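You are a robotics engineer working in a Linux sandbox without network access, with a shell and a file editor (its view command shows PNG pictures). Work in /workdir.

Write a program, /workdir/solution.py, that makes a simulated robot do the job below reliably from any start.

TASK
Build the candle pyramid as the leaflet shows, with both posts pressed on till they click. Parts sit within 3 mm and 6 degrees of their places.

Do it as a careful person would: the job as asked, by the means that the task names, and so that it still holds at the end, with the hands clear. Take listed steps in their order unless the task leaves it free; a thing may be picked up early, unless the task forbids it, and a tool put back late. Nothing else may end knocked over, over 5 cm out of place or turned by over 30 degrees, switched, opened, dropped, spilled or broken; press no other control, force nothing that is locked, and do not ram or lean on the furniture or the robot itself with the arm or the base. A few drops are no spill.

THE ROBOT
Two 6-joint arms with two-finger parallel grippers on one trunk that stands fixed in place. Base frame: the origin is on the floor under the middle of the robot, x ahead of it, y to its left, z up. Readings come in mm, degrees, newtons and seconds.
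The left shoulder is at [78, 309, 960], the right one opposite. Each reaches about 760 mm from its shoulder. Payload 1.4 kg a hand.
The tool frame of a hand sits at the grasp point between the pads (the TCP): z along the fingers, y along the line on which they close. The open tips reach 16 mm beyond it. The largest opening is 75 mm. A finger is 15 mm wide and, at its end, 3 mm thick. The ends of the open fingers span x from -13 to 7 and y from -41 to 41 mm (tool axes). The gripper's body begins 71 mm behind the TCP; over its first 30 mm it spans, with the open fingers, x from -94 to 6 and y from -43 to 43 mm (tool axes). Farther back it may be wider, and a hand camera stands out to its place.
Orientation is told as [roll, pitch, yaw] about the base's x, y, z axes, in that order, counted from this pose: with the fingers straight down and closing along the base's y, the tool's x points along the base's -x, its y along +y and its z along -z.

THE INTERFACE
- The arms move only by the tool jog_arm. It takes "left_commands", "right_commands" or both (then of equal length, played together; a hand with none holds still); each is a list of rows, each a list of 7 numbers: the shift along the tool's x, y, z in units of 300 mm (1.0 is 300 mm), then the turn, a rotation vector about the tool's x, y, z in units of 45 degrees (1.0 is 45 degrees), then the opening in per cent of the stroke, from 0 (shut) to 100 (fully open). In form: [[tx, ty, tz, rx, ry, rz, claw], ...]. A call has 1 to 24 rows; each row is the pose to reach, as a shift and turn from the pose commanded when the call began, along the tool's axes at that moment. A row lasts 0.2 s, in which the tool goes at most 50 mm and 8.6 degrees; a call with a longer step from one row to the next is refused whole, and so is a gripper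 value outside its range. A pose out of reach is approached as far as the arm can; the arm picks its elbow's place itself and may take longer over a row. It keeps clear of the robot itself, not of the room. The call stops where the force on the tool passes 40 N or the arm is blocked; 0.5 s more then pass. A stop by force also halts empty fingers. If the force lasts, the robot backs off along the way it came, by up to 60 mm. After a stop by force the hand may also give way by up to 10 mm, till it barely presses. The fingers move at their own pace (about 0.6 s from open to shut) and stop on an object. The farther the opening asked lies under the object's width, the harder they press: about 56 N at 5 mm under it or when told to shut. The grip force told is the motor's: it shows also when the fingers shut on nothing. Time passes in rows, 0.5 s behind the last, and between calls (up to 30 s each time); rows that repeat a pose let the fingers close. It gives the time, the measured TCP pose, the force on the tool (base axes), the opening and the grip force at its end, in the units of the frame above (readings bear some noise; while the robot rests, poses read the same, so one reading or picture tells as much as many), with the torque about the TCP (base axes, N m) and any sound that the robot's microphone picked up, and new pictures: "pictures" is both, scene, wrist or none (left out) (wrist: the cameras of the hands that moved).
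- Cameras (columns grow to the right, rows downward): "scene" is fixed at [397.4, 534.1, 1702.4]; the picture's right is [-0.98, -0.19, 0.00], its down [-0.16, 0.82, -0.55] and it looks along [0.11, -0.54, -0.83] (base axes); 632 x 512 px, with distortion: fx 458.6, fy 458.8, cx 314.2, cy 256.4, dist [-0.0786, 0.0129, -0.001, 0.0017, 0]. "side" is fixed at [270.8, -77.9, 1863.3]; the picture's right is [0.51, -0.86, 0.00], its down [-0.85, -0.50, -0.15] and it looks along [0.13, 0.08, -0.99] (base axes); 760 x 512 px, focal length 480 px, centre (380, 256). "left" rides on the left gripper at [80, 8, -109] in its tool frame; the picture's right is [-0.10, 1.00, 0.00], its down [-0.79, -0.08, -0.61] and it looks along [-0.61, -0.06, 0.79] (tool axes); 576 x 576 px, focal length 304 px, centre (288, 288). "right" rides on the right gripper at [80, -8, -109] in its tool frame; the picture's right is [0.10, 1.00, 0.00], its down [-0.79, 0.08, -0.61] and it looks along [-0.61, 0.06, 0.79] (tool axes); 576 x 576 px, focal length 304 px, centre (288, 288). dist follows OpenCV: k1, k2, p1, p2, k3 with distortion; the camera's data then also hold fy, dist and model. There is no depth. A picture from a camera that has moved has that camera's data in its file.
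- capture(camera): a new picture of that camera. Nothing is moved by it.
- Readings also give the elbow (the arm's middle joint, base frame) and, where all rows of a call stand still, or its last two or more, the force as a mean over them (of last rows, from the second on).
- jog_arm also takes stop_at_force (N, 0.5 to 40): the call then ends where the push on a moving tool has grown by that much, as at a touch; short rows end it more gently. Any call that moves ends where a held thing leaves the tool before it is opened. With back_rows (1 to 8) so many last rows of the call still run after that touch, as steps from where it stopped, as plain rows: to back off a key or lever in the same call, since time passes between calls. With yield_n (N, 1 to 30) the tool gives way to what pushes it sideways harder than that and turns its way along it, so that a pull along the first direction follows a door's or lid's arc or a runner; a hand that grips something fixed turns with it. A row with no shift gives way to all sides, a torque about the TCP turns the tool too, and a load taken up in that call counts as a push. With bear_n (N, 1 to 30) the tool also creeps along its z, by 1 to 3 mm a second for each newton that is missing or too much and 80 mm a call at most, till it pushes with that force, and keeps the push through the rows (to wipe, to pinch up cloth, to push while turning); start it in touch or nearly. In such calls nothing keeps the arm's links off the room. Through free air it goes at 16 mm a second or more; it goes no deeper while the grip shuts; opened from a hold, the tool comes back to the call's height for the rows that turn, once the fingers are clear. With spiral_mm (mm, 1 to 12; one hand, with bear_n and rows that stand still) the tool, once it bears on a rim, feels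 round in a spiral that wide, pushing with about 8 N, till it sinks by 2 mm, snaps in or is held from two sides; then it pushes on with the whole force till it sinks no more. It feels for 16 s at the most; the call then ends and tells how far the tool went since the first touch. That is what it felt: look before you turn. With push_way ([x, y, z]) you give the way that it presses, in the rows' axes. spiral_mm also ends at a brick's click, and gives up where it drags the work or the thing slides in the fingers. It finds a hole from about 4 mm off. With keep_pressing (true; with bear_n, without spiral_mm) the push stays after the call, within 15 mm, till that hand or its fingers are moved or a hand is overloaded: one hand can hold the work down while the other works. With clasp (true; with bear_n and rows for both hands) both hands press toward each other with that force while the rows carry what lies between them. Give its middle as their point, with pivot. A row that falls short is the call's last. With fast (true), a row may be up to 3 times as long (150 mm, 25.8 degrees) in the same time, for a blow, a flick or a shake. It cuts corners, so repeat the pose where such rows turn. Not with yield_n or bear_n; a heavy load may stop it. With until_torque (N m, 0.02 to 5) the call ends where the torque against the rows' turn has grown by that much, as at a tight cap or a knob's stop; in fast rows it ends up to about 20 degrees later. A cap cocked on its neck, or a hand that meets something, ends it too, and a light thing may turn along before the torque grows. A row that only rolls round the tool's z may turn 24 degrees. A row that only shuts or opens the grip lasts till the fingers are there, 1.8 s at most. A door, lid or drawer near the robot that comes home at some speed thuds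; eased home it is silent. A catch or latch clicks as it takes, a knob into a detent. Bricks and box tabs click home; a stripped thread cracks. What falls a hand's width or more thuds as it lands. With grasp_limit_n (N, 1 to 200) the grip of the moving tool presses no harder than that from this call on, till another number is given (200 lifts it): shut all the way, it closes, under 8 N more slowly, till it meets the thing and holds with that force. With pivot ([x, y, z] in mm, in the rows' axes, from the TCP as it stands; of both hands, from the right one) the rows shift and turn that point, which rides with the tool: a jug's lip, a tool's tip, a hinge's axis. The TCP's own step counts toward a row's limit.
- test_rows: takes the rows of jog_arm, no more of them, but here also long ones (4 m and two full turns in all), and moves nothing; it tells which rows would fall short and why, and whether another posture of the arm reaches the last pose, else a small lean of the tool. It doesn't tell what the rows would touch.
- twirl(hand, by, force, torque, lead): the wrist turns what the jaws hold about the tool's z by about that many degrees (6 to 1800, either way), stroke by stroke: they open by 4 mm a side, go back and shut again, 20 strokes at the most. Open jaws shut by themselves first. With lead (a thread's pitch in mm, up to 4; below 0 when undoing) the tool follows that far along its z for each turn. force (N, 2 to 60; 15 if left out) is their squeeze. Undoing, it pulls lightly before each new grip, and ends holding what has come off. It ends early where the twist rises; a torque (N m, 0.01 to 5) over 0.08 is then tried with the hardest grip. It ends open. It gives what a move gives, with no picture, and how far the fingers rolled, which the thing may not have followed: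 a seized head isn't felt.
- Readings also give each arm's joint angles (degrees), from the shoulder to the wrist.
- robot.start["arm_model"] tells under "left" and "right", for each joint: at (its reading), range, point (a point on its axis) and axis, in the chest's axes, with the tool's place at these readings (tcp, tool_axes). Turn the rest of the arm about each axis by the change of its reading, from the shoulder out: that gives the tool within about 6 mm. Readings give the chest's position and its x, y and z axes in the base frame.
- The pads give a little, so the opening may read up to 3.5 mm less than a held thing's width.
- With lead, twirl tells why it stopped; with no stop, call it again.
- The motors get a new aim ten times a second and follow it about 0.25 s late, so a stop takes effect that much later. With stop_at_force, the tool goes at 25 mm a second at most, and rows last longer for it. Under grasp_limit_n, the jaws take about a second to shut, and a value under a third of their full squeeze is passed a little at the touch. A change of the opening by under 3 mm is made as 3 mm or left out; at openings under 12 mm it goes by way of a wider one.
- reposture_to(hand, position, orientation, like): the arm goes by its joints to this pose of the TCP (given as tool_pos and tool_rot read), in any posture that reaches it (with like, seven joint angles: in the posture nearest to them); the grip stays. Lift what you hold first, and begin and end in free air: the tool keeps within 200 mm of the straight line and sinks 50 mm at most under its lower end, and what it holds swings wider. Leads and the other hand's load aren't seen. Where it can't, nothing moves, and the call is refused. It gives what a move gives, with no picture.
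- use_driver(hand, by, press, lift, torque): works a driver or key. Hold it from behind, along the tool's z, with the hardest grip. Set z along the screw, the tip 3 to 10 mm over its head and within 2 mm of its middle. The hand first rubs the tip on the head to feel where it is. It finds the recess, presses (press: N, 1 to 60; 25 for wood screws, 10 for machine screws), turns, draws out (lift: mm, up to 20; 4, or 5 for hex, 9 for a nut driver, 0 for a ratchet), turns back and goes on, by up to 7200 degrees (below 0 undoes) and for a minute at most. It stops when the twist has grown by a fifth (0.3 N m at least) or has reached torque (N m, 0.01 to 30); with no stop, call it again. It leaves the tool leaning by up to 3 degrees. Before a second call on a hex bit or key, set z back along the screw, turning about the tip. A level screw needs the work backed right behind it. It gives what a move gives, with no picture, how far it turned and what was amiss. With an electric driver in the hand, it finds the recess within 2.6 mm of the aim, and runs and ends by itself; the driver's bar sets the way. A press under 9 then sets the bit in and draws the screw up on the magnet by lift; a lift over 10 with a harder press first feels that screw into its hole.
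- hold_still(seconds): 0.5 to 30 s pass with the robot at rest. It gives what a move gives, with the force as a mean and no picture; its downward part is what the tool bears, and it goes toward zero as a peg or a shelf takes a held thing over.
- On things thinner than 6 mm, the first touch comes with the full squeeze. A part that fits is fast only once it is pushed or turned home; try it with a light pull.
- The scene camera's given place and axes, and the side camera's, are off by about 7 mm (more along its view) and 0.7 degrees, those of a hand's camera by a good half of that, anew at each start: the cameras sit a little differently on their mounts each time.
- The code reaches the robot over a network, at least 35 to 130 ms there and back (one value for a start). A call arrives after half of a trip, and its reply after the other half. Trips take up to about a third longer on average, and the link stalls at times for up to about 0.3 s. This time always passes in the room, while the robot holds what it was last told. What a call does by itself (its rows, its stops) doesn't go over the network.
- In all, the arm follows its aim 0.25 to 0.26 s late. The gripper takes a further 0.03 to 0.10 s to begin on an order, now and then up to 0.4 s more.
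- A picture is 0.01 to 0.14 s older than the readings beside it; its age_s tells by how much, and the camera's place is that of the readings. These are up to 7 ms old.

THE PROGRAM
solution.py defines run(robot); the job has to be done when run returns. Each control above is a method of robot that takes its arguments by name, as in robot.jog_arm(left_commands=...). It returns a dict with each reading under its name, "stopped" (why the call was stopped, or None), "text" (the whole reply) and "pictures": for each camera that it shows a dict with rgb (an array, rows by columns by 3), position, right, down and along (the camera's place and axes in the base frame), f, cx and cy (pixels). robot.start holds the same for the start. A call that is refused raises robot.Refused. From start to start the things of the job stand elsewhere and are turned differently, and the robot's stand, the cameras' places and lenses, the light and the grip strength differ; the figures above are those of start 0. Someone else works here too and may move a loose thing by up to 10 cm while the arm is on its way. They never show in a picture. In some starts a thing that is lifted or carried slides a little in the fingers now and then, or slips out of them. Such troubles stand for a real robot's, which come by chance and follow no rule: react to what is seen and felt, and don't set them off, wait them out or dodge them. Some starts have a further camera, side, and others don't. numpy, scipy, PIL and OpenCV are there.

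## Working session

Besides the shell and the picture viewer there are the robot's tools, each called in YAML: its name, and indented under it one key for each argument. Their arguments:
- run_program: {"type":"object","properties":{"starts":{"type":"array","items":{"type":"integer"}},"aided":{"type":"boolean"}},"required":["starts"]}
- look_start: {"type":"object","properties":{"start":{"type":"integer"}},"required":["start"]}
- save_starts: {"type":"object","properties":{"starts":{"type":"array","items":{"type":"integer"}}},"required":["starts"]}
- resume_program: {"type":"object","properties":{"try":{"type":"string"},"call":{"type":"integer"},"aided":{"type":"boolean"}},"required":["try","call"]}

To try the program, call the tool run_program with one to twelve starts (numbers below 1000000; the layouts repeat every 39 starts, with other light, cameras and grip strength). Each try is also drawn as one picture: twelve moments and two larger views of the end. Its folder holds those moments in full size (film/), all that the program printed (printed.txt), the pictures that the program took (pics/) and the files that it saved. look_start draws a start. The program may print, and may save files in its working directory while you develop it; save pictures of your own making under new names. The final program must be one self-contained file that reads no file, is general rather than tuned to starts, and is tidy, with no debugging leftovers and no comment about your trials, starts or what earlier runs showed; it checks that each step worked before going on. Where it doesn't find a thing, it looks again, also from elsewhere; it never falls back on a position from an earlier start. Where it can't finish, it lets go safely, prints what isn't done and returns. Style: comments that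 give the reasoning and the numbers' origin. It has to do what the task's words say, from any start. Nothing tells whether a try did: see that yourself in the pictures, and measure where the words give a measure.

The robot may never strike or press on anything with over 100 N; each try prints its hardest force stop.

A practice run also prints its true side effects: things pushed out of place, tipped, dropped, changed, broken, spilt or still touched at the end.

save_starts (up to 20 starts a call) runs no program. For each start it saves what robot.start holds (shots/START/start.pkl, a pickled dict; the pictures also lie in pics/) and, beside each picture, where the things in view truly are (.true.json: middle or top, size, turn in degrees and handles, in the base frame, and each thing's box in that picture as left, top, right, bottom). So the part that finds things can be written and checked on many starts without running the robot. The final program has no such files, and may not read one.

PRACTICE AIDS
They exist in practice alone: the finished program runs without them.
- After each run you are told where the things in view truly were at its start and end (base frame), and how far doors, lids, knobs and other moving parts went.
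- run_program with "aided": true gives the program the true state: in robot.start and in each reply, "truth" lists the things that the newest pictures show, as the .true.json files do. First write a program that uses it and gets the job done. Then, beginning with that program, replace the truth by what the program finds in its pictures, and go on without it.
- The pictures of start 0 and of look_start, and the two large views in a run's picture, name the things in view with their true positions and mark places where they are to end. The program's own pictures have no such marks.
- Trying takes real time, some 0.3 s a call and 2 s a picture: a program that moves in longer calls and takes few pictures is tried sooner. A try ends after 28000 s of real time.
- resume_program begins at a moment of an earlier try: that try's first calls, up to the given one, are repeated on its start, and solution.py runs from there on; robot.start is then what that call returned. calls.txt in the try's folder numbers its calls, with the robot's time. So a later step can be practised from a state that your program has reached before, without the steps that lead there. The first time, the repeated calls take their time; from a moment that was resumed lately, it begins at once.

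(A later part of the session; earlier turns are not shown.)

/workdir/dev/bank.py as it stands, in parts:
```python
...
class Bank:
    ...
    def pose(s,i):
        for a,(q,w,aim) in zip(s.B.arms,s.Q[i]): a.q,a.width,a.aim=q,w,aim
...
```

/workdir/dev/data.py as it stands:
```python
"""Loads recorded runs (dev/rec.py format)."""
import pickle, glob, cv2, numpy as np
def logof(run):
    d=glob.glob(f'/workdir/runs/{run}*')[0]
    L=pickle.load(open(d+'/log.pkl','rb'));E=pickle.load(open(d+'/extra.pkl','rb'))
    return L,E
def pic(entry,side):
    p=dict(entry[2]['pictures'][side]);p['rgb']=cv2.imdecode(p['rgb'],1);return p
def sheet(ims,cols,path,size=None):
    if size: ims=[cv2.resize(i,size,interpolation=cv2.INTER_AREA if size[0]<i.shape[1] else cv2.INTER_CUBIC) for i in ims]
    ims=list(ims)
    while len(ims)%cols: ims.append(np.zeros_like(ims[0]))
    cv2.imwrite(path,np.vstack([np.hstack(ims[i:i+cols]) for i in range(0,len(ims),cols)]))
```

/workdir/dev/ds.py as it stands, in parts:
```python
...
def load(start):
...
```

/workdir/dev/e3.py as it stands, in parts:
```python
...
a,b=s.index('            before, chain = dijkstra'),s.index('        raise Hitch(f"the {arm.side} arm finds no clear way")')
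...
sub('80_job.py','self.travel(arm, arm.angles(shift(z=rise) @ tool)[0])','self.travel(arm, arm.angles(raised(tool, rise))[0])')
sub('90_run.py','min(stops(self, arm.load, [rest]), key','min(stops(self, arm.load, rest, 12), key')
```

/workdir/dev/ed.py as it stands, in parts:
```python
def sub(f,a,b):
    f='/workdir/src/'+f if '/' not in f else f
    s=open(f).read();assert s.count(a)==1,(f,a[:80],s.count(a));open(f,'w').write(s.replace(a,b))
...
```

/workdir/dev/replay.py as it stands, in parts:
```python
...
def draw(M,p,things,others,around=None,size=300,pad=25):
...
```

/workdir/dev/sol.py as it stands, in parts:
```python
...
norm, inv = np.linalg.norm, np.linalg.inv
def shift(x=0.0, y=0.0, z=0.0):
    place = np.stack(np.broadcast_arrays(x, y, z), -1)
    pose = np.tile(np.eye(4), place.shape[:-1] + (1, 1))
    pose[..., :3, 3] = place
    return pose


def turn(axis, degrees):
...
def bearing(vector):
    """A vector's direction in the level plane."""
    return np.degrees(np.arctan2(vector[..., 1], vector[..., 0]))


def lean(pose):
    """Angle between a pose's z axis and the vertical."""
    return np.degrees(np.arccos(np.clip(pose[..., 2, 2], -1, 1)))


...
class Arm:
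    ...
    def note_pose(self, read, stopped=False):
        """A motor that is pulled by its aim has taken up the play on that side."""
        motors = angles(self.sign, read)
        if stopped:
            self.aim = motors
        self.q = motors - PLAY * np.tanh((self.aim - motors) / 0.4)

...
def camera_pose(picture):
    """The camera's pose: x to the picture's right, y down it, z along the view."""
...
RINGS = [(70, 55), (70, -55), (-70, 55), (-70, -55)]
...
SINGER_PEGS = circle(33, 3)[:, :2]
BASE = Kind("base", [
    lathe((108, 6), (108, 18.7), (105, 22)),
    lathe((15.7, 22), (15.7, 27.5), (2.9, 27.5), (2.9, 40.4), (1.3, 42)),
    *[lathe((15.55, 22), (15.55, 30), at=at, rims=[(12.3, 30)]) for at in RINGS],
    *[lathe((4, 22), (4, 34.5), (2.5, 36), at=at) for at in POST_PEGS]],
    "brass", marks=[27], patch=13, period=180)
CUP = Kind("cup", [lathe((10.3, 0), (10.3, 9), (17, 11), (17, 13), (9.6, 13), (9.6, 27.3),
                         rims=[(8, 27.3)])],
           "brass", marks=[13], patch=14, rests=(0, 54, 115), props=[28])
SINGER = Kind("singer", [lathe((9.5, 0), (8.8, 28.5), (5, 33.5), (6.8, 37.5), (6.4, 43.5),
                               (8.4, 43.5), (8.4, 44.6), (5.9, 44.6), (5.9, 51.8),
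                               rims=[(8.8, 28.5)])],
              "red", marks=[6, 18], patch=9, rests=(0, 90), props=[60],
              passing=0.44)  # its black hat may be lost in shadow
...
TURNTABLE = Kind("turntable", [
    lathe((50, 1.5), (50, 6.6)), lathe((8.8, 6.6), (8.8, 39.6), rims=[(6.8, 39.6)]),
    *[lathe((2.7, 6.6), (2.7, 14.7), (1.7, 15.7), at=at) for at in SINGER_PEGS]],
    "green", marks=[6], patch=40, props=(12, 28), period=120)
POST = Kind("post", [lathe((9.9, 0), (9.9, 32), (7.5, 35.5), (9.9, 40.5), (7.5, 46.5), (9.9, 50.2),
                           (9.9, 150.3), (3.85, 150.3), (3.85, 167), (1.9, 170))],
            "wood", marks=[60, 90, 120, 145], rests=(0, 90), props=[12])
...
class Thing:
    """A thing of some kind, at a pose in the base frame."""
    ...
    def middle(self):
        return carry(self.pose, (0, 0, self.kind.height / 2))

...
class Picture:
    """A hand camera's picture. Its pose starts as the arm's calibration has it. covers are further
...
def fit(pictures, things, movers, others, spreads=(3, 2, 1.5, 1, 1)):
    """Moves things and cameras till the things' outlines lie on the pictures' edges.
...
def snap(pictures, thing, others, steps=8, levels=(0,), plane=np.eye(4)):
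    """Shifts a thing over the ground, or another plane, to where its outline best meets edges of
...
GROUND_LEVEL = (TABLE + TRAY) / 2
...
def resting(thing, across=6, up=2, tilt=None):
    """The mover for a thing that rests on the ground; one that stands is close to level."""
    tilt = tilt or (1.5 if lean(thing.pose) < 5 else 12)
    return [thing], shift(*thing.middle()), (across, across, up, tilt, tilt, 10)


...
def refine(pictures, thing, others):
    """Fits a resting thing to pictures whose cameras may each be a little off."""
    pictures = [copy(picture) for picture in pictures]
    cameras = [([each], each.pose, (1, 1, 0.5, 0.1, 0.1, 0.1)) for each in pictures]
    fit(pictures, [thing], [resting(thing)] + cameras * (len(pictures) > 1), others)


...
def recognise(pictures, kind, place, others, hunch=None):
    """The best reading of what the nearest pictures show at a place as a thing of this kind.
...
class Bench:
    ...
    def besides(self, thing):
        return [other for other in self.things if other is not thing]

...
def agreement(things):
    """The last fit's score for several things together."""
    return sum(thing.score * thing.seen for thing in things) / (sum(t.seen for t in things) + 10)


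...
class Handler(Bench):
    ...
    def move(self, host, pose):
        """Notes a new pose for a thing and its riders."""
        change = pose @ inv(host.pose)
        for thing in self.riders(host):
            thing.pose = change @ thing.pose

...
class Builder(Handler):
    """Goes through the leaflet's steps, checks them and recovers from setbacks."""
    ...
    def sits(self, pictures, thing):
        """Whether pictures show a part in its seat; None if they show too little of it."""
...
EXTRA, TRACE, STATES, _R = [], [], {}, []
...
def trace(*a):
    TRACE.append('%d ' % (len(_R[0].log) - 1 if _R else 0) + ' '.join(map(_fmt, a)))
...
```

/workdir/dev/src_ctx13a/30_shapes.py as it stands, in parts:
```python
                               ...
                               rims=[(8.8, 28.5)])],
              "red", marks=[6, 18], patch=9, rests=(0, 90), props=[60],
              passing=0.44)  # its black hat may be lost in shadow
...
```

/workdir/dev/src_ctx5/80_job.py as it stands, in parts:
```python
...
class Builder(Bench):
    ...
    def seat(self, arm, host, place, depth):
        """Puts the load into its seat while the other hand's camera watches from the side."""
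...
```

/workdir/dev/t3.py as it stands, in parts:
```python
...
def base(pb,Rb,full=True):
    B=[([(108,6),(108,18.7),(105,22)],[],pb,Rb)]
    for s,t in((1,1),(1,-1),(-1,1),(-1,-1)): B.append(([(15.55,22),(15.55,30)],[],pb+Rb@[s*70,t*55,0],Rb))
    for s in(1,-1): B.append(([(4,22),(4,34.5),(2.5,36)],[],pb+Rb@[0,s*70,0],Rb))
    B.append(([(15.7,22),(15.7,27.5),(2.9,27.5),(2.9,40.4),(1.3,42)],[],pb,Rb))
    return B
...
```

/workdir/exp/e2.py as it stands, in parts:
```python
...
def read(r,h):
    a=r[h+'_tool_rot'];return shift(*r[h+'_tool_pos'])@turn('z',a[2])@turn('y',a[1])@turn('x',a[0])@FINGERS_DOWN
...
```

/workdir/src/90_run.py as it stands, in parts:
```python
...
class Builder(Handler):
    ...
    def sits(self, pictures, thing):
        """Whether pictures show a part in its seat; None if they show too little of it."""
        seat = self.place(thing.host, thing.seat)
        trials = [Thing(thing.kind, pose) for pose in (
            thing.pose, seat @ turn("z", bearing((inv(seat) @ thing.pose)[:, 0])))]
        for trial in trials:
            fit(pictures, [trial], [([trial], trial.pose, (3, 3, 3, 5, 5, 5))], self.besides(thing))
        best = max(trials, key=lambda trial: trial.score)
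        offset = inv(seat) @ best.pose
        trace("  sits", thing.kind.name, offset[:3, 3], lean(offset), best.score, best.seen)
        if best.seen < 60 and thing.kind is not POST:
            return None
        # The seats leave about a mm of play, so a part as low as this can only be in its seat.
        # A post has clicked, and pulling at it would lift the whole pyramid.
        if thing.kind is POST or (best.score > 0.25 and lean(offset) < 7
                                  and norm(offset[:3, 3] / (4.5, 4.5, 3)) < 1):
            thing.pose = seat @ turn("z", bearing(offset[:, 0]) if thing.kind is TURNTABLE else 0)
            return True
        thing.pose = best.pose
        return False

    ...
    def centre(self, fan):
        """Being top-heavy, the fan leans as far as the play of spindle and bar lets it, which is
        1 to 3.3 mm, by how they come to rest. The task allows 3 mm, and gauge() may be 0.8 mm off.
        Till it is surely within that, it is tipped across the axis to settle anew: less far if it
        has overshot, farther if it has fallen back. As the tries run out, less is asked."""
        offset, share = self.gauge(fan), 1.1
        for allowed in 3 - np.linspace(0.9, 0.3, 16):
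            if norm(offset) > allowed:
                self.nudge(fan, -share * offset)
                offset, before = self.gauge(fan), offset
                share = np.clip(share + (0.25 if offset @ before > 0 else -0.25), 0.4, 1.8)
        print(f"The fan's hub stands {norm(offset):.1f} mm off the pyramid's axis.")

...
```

View /workdir/runs/047_start499/film.png

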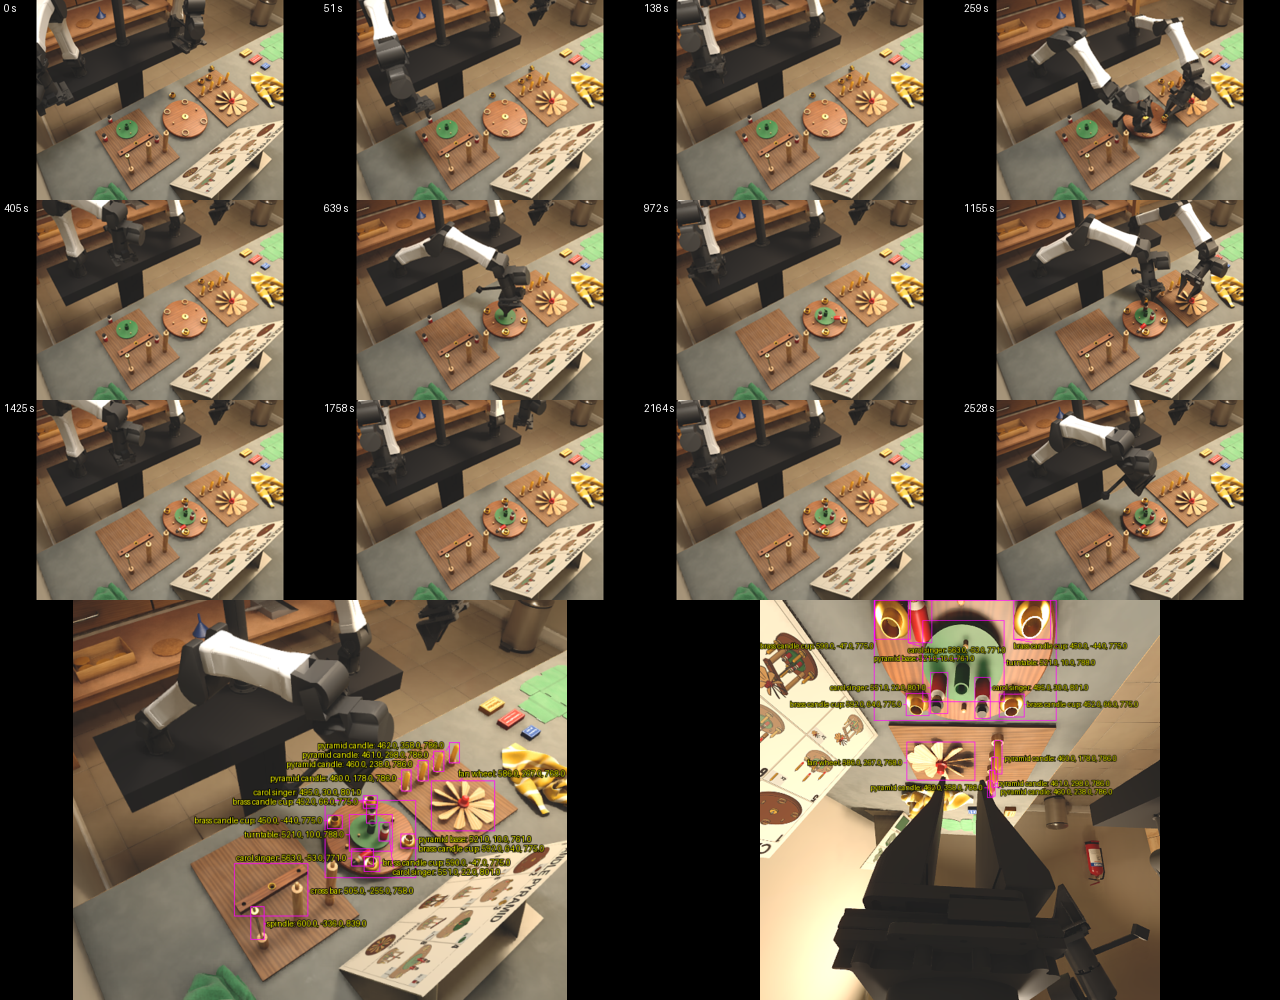

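```bash
cd /workdir/dev; cat > g499b.py <<'E'
import os;os.environ['OPENBLAS_NUM_THREADS']='1'
from sol import *
import json,pickle,glob,sys
from replay import draw
import sol
from data import sheet
np.set_printoptions(precision=1,suppress=True,linewidth=200)
d='/workdir/runs/046_start499/pics/'
class R: start=pickle.load(open('/workdir/shots/31/start.pkl','rb'))
B=Builder(R);arms=B.arms
def pic(n):
    f=glob.glob(d+f'{n:03d}_*.png')[0];c=json.load(open(f[:-3]+'json'));c['rgb']=cv2.imread(f)[...,::-1];a=arms['right' in f.split('/')[-1]]
    a.note_pose(camera_pose(c)@inv(a.given_mount),True);a.width=36;return Picture(a,c,[a],[])
B.base=Thing(BASE,shift(521,10,740)@turn('z',-1));P=[]
for n in (363,364):
    p=pic(n);tt=Thing(TURNTABLE,shift(521,10,768));snap([p],tt,[],24);fit([p],[tt],[resting(tt,20,20,4)],[],(8,6,4,3,2,1))
    tries=[Thing(BASE,tt.pose@shift(z=-28)@turn('z',y-bearing(tt.pose[:,0]))) for y in range(-10,11,2)]
    for t in tries: fit([p],[t],[resting(t,5,5,3)],[tt],(5,4,3,2,1,1))
    t=max(tries,key=lambda t:t.score);print(n,tt.score,t.score,t.seen);p.pose=B.base.pose@inv(t.pose)@p.pose;P.append(p)
tt=Thing(TURNTABLE,B.base.pose@shift(z=28));tt.host,tt.seat=B.base,(0,0,28);B.things=[B.base,tt]
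for g in SINGER_PEGS:
    s=Thing(SINGER,tt.pose@shift(*g,6.6));s.host,s.seat=tt,(*g,6.6);B.things.append(s)
def sc(y):
    B.move(tt,B.base.pose@shift(z=28)@turn('z',y));return max(snap(P,s,B.things,0) for s in B.things[2:])
sc(max(range(0,120,2),key=sc))
for s in B.things[2:]:
    r=B.sits(P,s);print(r,sol.TRACE[-1])
    if r is False:
        t=copy(s);refine(P,t,B.besides(s));print('  refined',t.score,lean(t.pose),t.middle())
        for props in ([60],[25,60]):
            SINGER.props=props;m=recognise(P,SINGER,np.r_[s.middle()[:2],GROUND_LEVEL+34.6],B.besides(s));print('  recognised',props,m.score,lean(m.pose),m.middle())
        if m.score>.35: s.pose=m.pose
sheet([draw(sol,p,B.things[1:],[],tt,450,50) for p in P],2,'/workdir/v/x.png')
E
python g499b.py
```

```text
363 0.21746867411845439 0.23727267640255403 603
364 0.3444417317708333 0.1920183945905523 624
False 0   sits singer [0.3 -0.4 -0.5] 2.64 0.22 296
  refined 0.24910680377294148 4.244087312687654 [536.3  37.7 800.1]
  recognised [60] 0.20416804722377233 93.13186805461382 [539.9  30.2 793.7]
  recognised [25, 60] 0.20416804722377233 93.13186805461382 [539.9  30.2 793.7]
False 0   sits singer [-1.7 0.6 0.1] 0.79 0.18 333
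  refined 0.18799637911612527 1.1015987948200516 [486.3  10.7 800.7]
  recognised [60] 0.2614694306344697 61.205803260660176 [485.8   7.6 806.5]
  recognised [25, 60] 0.2614694306344697 61.205803260660176 [485.8   7.6 806.5]
False 0   sits singer [-1.5 -2.1 0.0] 0.89 0.25 242
  refined 0.23760845947265624 1.0000245872242144 [535.9 -21.1 800.6]
  recognised [60] 0.1633963424168276 95.56586647709139 [539.3 -21.5 793.1]
  recognised [25, 60] 0.33330162711765454 21.375273973594577 [524.5  -9.3 802.2]
```

View /workdir/v/x.png

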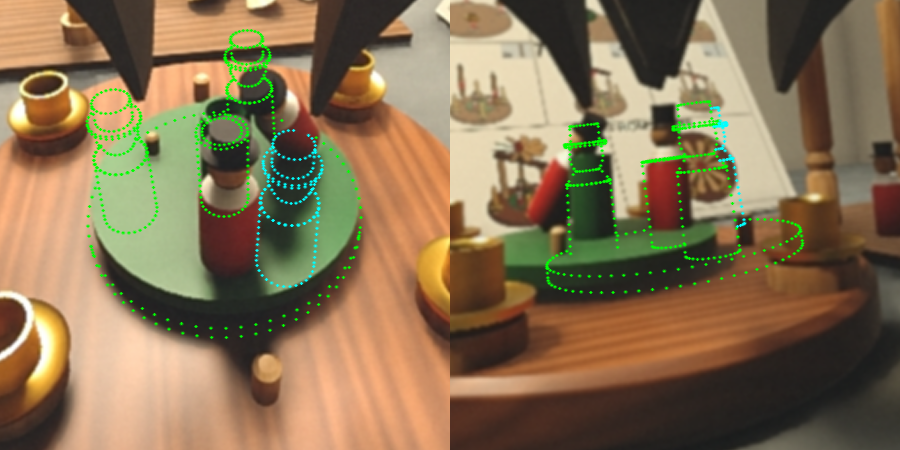

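```bash
cd /workdir/dev; python - <<'E'
s=open('g499b.py').read()
a=s.index("    p=pic(n);tt=Thing");b=s.index("tt=Thing(TURNTABLE,B.base.pose@shift(z=28));tt.host")
s=s[:a]+'''    p=pic(n);out=[]
    for dz in (-24,-12,0,12,24):
      for y in (-6,0,6):
        tt=Thing(TURNTABLE,shift(521,10,768+dz)@turn('z',y));snap([p],tt,[],30,plane=p.pose)
        T=[Thing(BASE,tt.pose@shift(z=-28)),tt]+[Thing(CUP,tt.pose@shift(*r,-6)) for r in RINGS]
        fit([p],T,[(T,tt.pose,(20,20,20,5,5,6))],T,(12,10,8,6,5,4,3,2,1,1));out.append((agreement(T),T[0].pose))
    sc,pose=max(out,key=lambda x:x[0]);print(n,sc);p.pose=B.base.pose@inv(pose)@p.pose;P.append(p)
'''+s[b:]
open('g499b.py','w').write(s)
E
timeout 200 python g499b.py
```

```text
363 0.503001720561912
364 0.19577557453257313
False 0   sits singer [0.8 3.1 1.8] 4.23 0.24 141
  refined 0.23705394847972974 4.691800270836904 [552.2  23.5 802.1]
  recognised [60] 0.0 0.0 [552.1  23.1 805. ]
  recognised [25, 60] 0.0 0.0 [552.1  23.1 805. ]
False 0   sits singer [2.6 1.6 1.8] 0.99 0.22 206
  refined 0.20966887923906435 1.180264410929826 [498.8  34.8 802.5]
  recognised [60] 0.21901310903583457 0.38179224650726135 [480.7  23.3 808.7]
  recognised [25, 60] 0.21901310903583457 0.38179224650726135 [480.7  23.3 808.7]
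True 0   sits singer [0.6 1.3 0.5] 0.22 0.49 340
```

View /workdir/v/x.png

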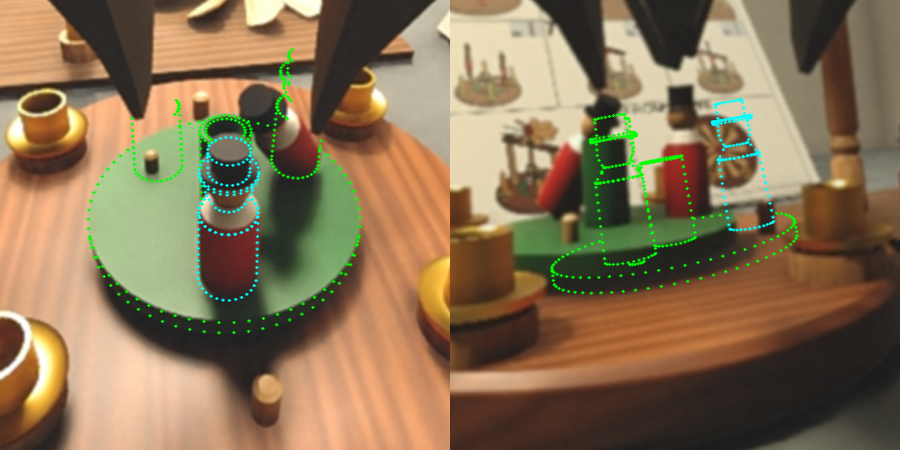

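```bash
cd /workdir/dev; cat > nb3.py <<'E'
import glob,pickle,collections,numpy as np
np.set_printoptions(precision=2,suppress=True,linewidth=200)
D=collections.defaultdict(list)
for f in sorted(glob.glob('/tmp/nb_*.pkl')):
    for x in pickle.load(open(f,'rb')):
        w=x[6].replace('[',' ').replace(']',' ').split()
        if x[2]=='A' and int(w[5])>=60: D[x[4]].append((float(w[4]),int(w[5]),x[0][9:],x[1]))
for f in sorted(glob.glob('../runs/04[0137]*/trace.txt')):
    for l in open(f):
        w=l.replace('[',' ').replace(']',' ').split()
        if w[1:2]==['sits'] and int(w[-1])>=60: D[w[2]].append((float(w[-2]),int(w[-1]),f.split('/')[2][1:3]+'_'+f.split('/')[2][9:],int(w[0])))
for k,v in D.items():
    v.sort();print(k,len(v),np.percentile([x[0] for x in v],(1,5,50)),[x for x in v if x[0]<.42][:26])
E
python nb3.py
```

```text
cup 850 [0.41 0.47 0.58] [(0.4, 71, '415', 750), (0.4, 224, '407', 660), (0.41, 63, '47_539', 553), (0.41, 123, '415', 905), (0.41, 123, '428', 641), (0.41, 146, '415', 628), (0.41, 239, '412', 449), (0.41, 240, '407', 700), (0.41, 277, '391', 507)]
turntable 237 [0.5  0.57 0.68] []
singer 450 [0.15 0.49 0.69] [(0.08, 253, '47_521', 466), (0.13, 184, '47_541', 591), (0.13, 266, '47_539', 376), (0.13, 325, '47_499', 409), (0.14, 249, '47_539', 553), (0.16, 316, '47_541', 601), (0.16, 335, '47_499', 592), (0.18, 283, '47_527', 446), (0.18, 331, '47_539', 386), (0.21, 293, '47_499', 583), (0.21, 347, '47_521', 475), (0.23, 342, '47_539', 561), (0.25, 232, '47_499', 399), (0.28, 211, '43_394', 703), (0.39, 294, '47_527', 437)]
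candle 242 [0.41 0.52 0.63] [(0.21, 136, '43_405', 595), (0.26, 136, '43_405', 586), (0.39, 87, '391', 834)]
post 227 [0.37 0.48 0.61] [(0.31, 69, '407', 783), (0.34, 109, '415', 905), (0.36, 81, '391', 883), (0.38, 83, '47_476', 274)]
bar 98 [0.51 0.55 0.64] []
spindle 69 [0.51 0.57 0.65] []
fan 41 [0.44 0.5  0.6 ] []
```

```bash
cd /workdir/dev; cat > /tmp/e2.py <<'E'
from ed import *
sub('90_run.py','''        # The seats leave about a mm of play, so a part as low as this can only be in its seat.
        # A post has clicked, and pulling at it would lift the whole pyramid.
        if thing.kind is POST or (best.score > 0.25 and''','''        # The seats leave about a mm of play, so a part as low as this can only be in its seat.
        # There it scores 0.4 or more, while an empty seat or a cocked part scores up to about 0.28.
        # A post has clicked, and pulling at it would lift the whole pyramid.
        if thing.kind is POST or (best.score > 0.34 and''')
sub('90_run.py','1 to 3.3 mm, by how','1 to 3.5 mm, by how')
E
PYTHONPATH=. python /tmp/e2.py; cd ..; python dev/build.py lib; cd dev; sed -i 's/for n in (363,364):/for n in (363,):/; s/^B.base=Thing/Picture.covers=[];B.base=Thing/; s/a.width=36/a.width=44/' g499b.py; sed -i 's/m=recognise(P,SINGER,np.r_\[s.middle()\[:2\],GROUND_LEVEL+34.6\],B.besides(s))/m=recognise(P,SINGER,np.r_[(s.middle()[:2]-(521,10))*.85+(521,10),GROUND_LEVEL+34.6],B.things[:2])/' g499b.py; timeout 200 python g499b.py
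```

```text
363 0.5083049174855543
False 0   sits singer [2.4 -0.9 -1.2] 2.76 0.31 78
  refined 0.30192889723666877 2.848465645705873 [555.   20.2 798.9]
  recognised [60] 0.20097231025774778 59.229079823176626 [541.3  21.5 804.5]
  recognised [25, 60] 0.3566673541891164 25.401341915707896 [538.3   7.4 802.1]
False 0   sits singer [0.7 -0.9 -1.4] 1.71 0.16 62
  refined 0.15854889816708034 1.7509121935866094 [495.7  29.2 799. ]
  recognised [60] 0.0 0.0 [499.5  26.3 805. ]
  recognised [25, 60] 0.0 0.0 [499.5  26.3 805. ]
True 0   sits singer [0.5 1.1 0.8] 0.28 0.71 176
```

View /workdir/v/x.png

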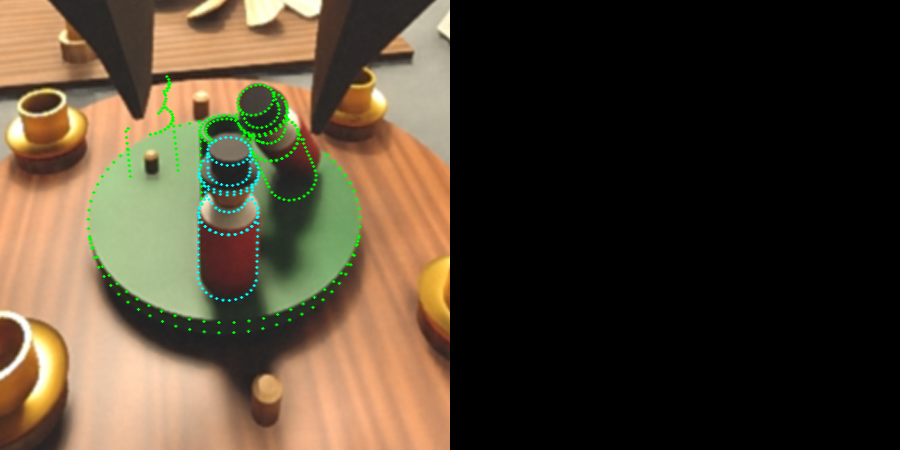

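```bash
cd /workdir/dev; cat > /tmp/e3.py <<'E'
from ed import *
sub('90_run.py','scores up to about 0.28.','scores up to about 0.3.')
sub('30_shapes.py','rests=(0, 90), props=[60],','rests=(0, 90), props=(30, 60),')
E
PYTHONPATH=. python /tmp/e3.py; cd ..; python dev/build.py lib; (cd dev; sed -i 's/(\[60\],\[25,60\])/([30,60],)/' g499b.py; python g499b.py | head -4; timeout 100 python sim.py 32 | cut -c1-30); python dev/build.py final; python -c "import solution"; awk 'length>100' solution.py | wc -l; grep -n "trace\|checkpoint\|open(" solution.py; python -m pyflakes solution.py 2>&1 | head; cp solution.py dev/final_c.py; rm -rf dev/src_ctx14a; cp -r src dev/src_ctx14a; ls runs | sed 's/.*start//' | sort -n | uniq | tail -25 | tr '\n' ' '
```

```text
363 0.5083049174855543
False 0   sits singer [2.4 -0.9 -1.2] 2.76 0.31 78
  refined 0.30192889723666877 2.848465645705873 [555.   20.2 798.9]
  recognised [30, 60] 0.3132768276922717 34.46004635403042 [541.2  14.1 801.4]
32 OK [500. -36.] -95 |cup 1 1
2071 lines
0
python3.13: No module named pyflakes
400 403 405 406 407 408 412 415 417 426 428 473 475 476 477 480 482 487 496 498 499 521 527 539 541 
```

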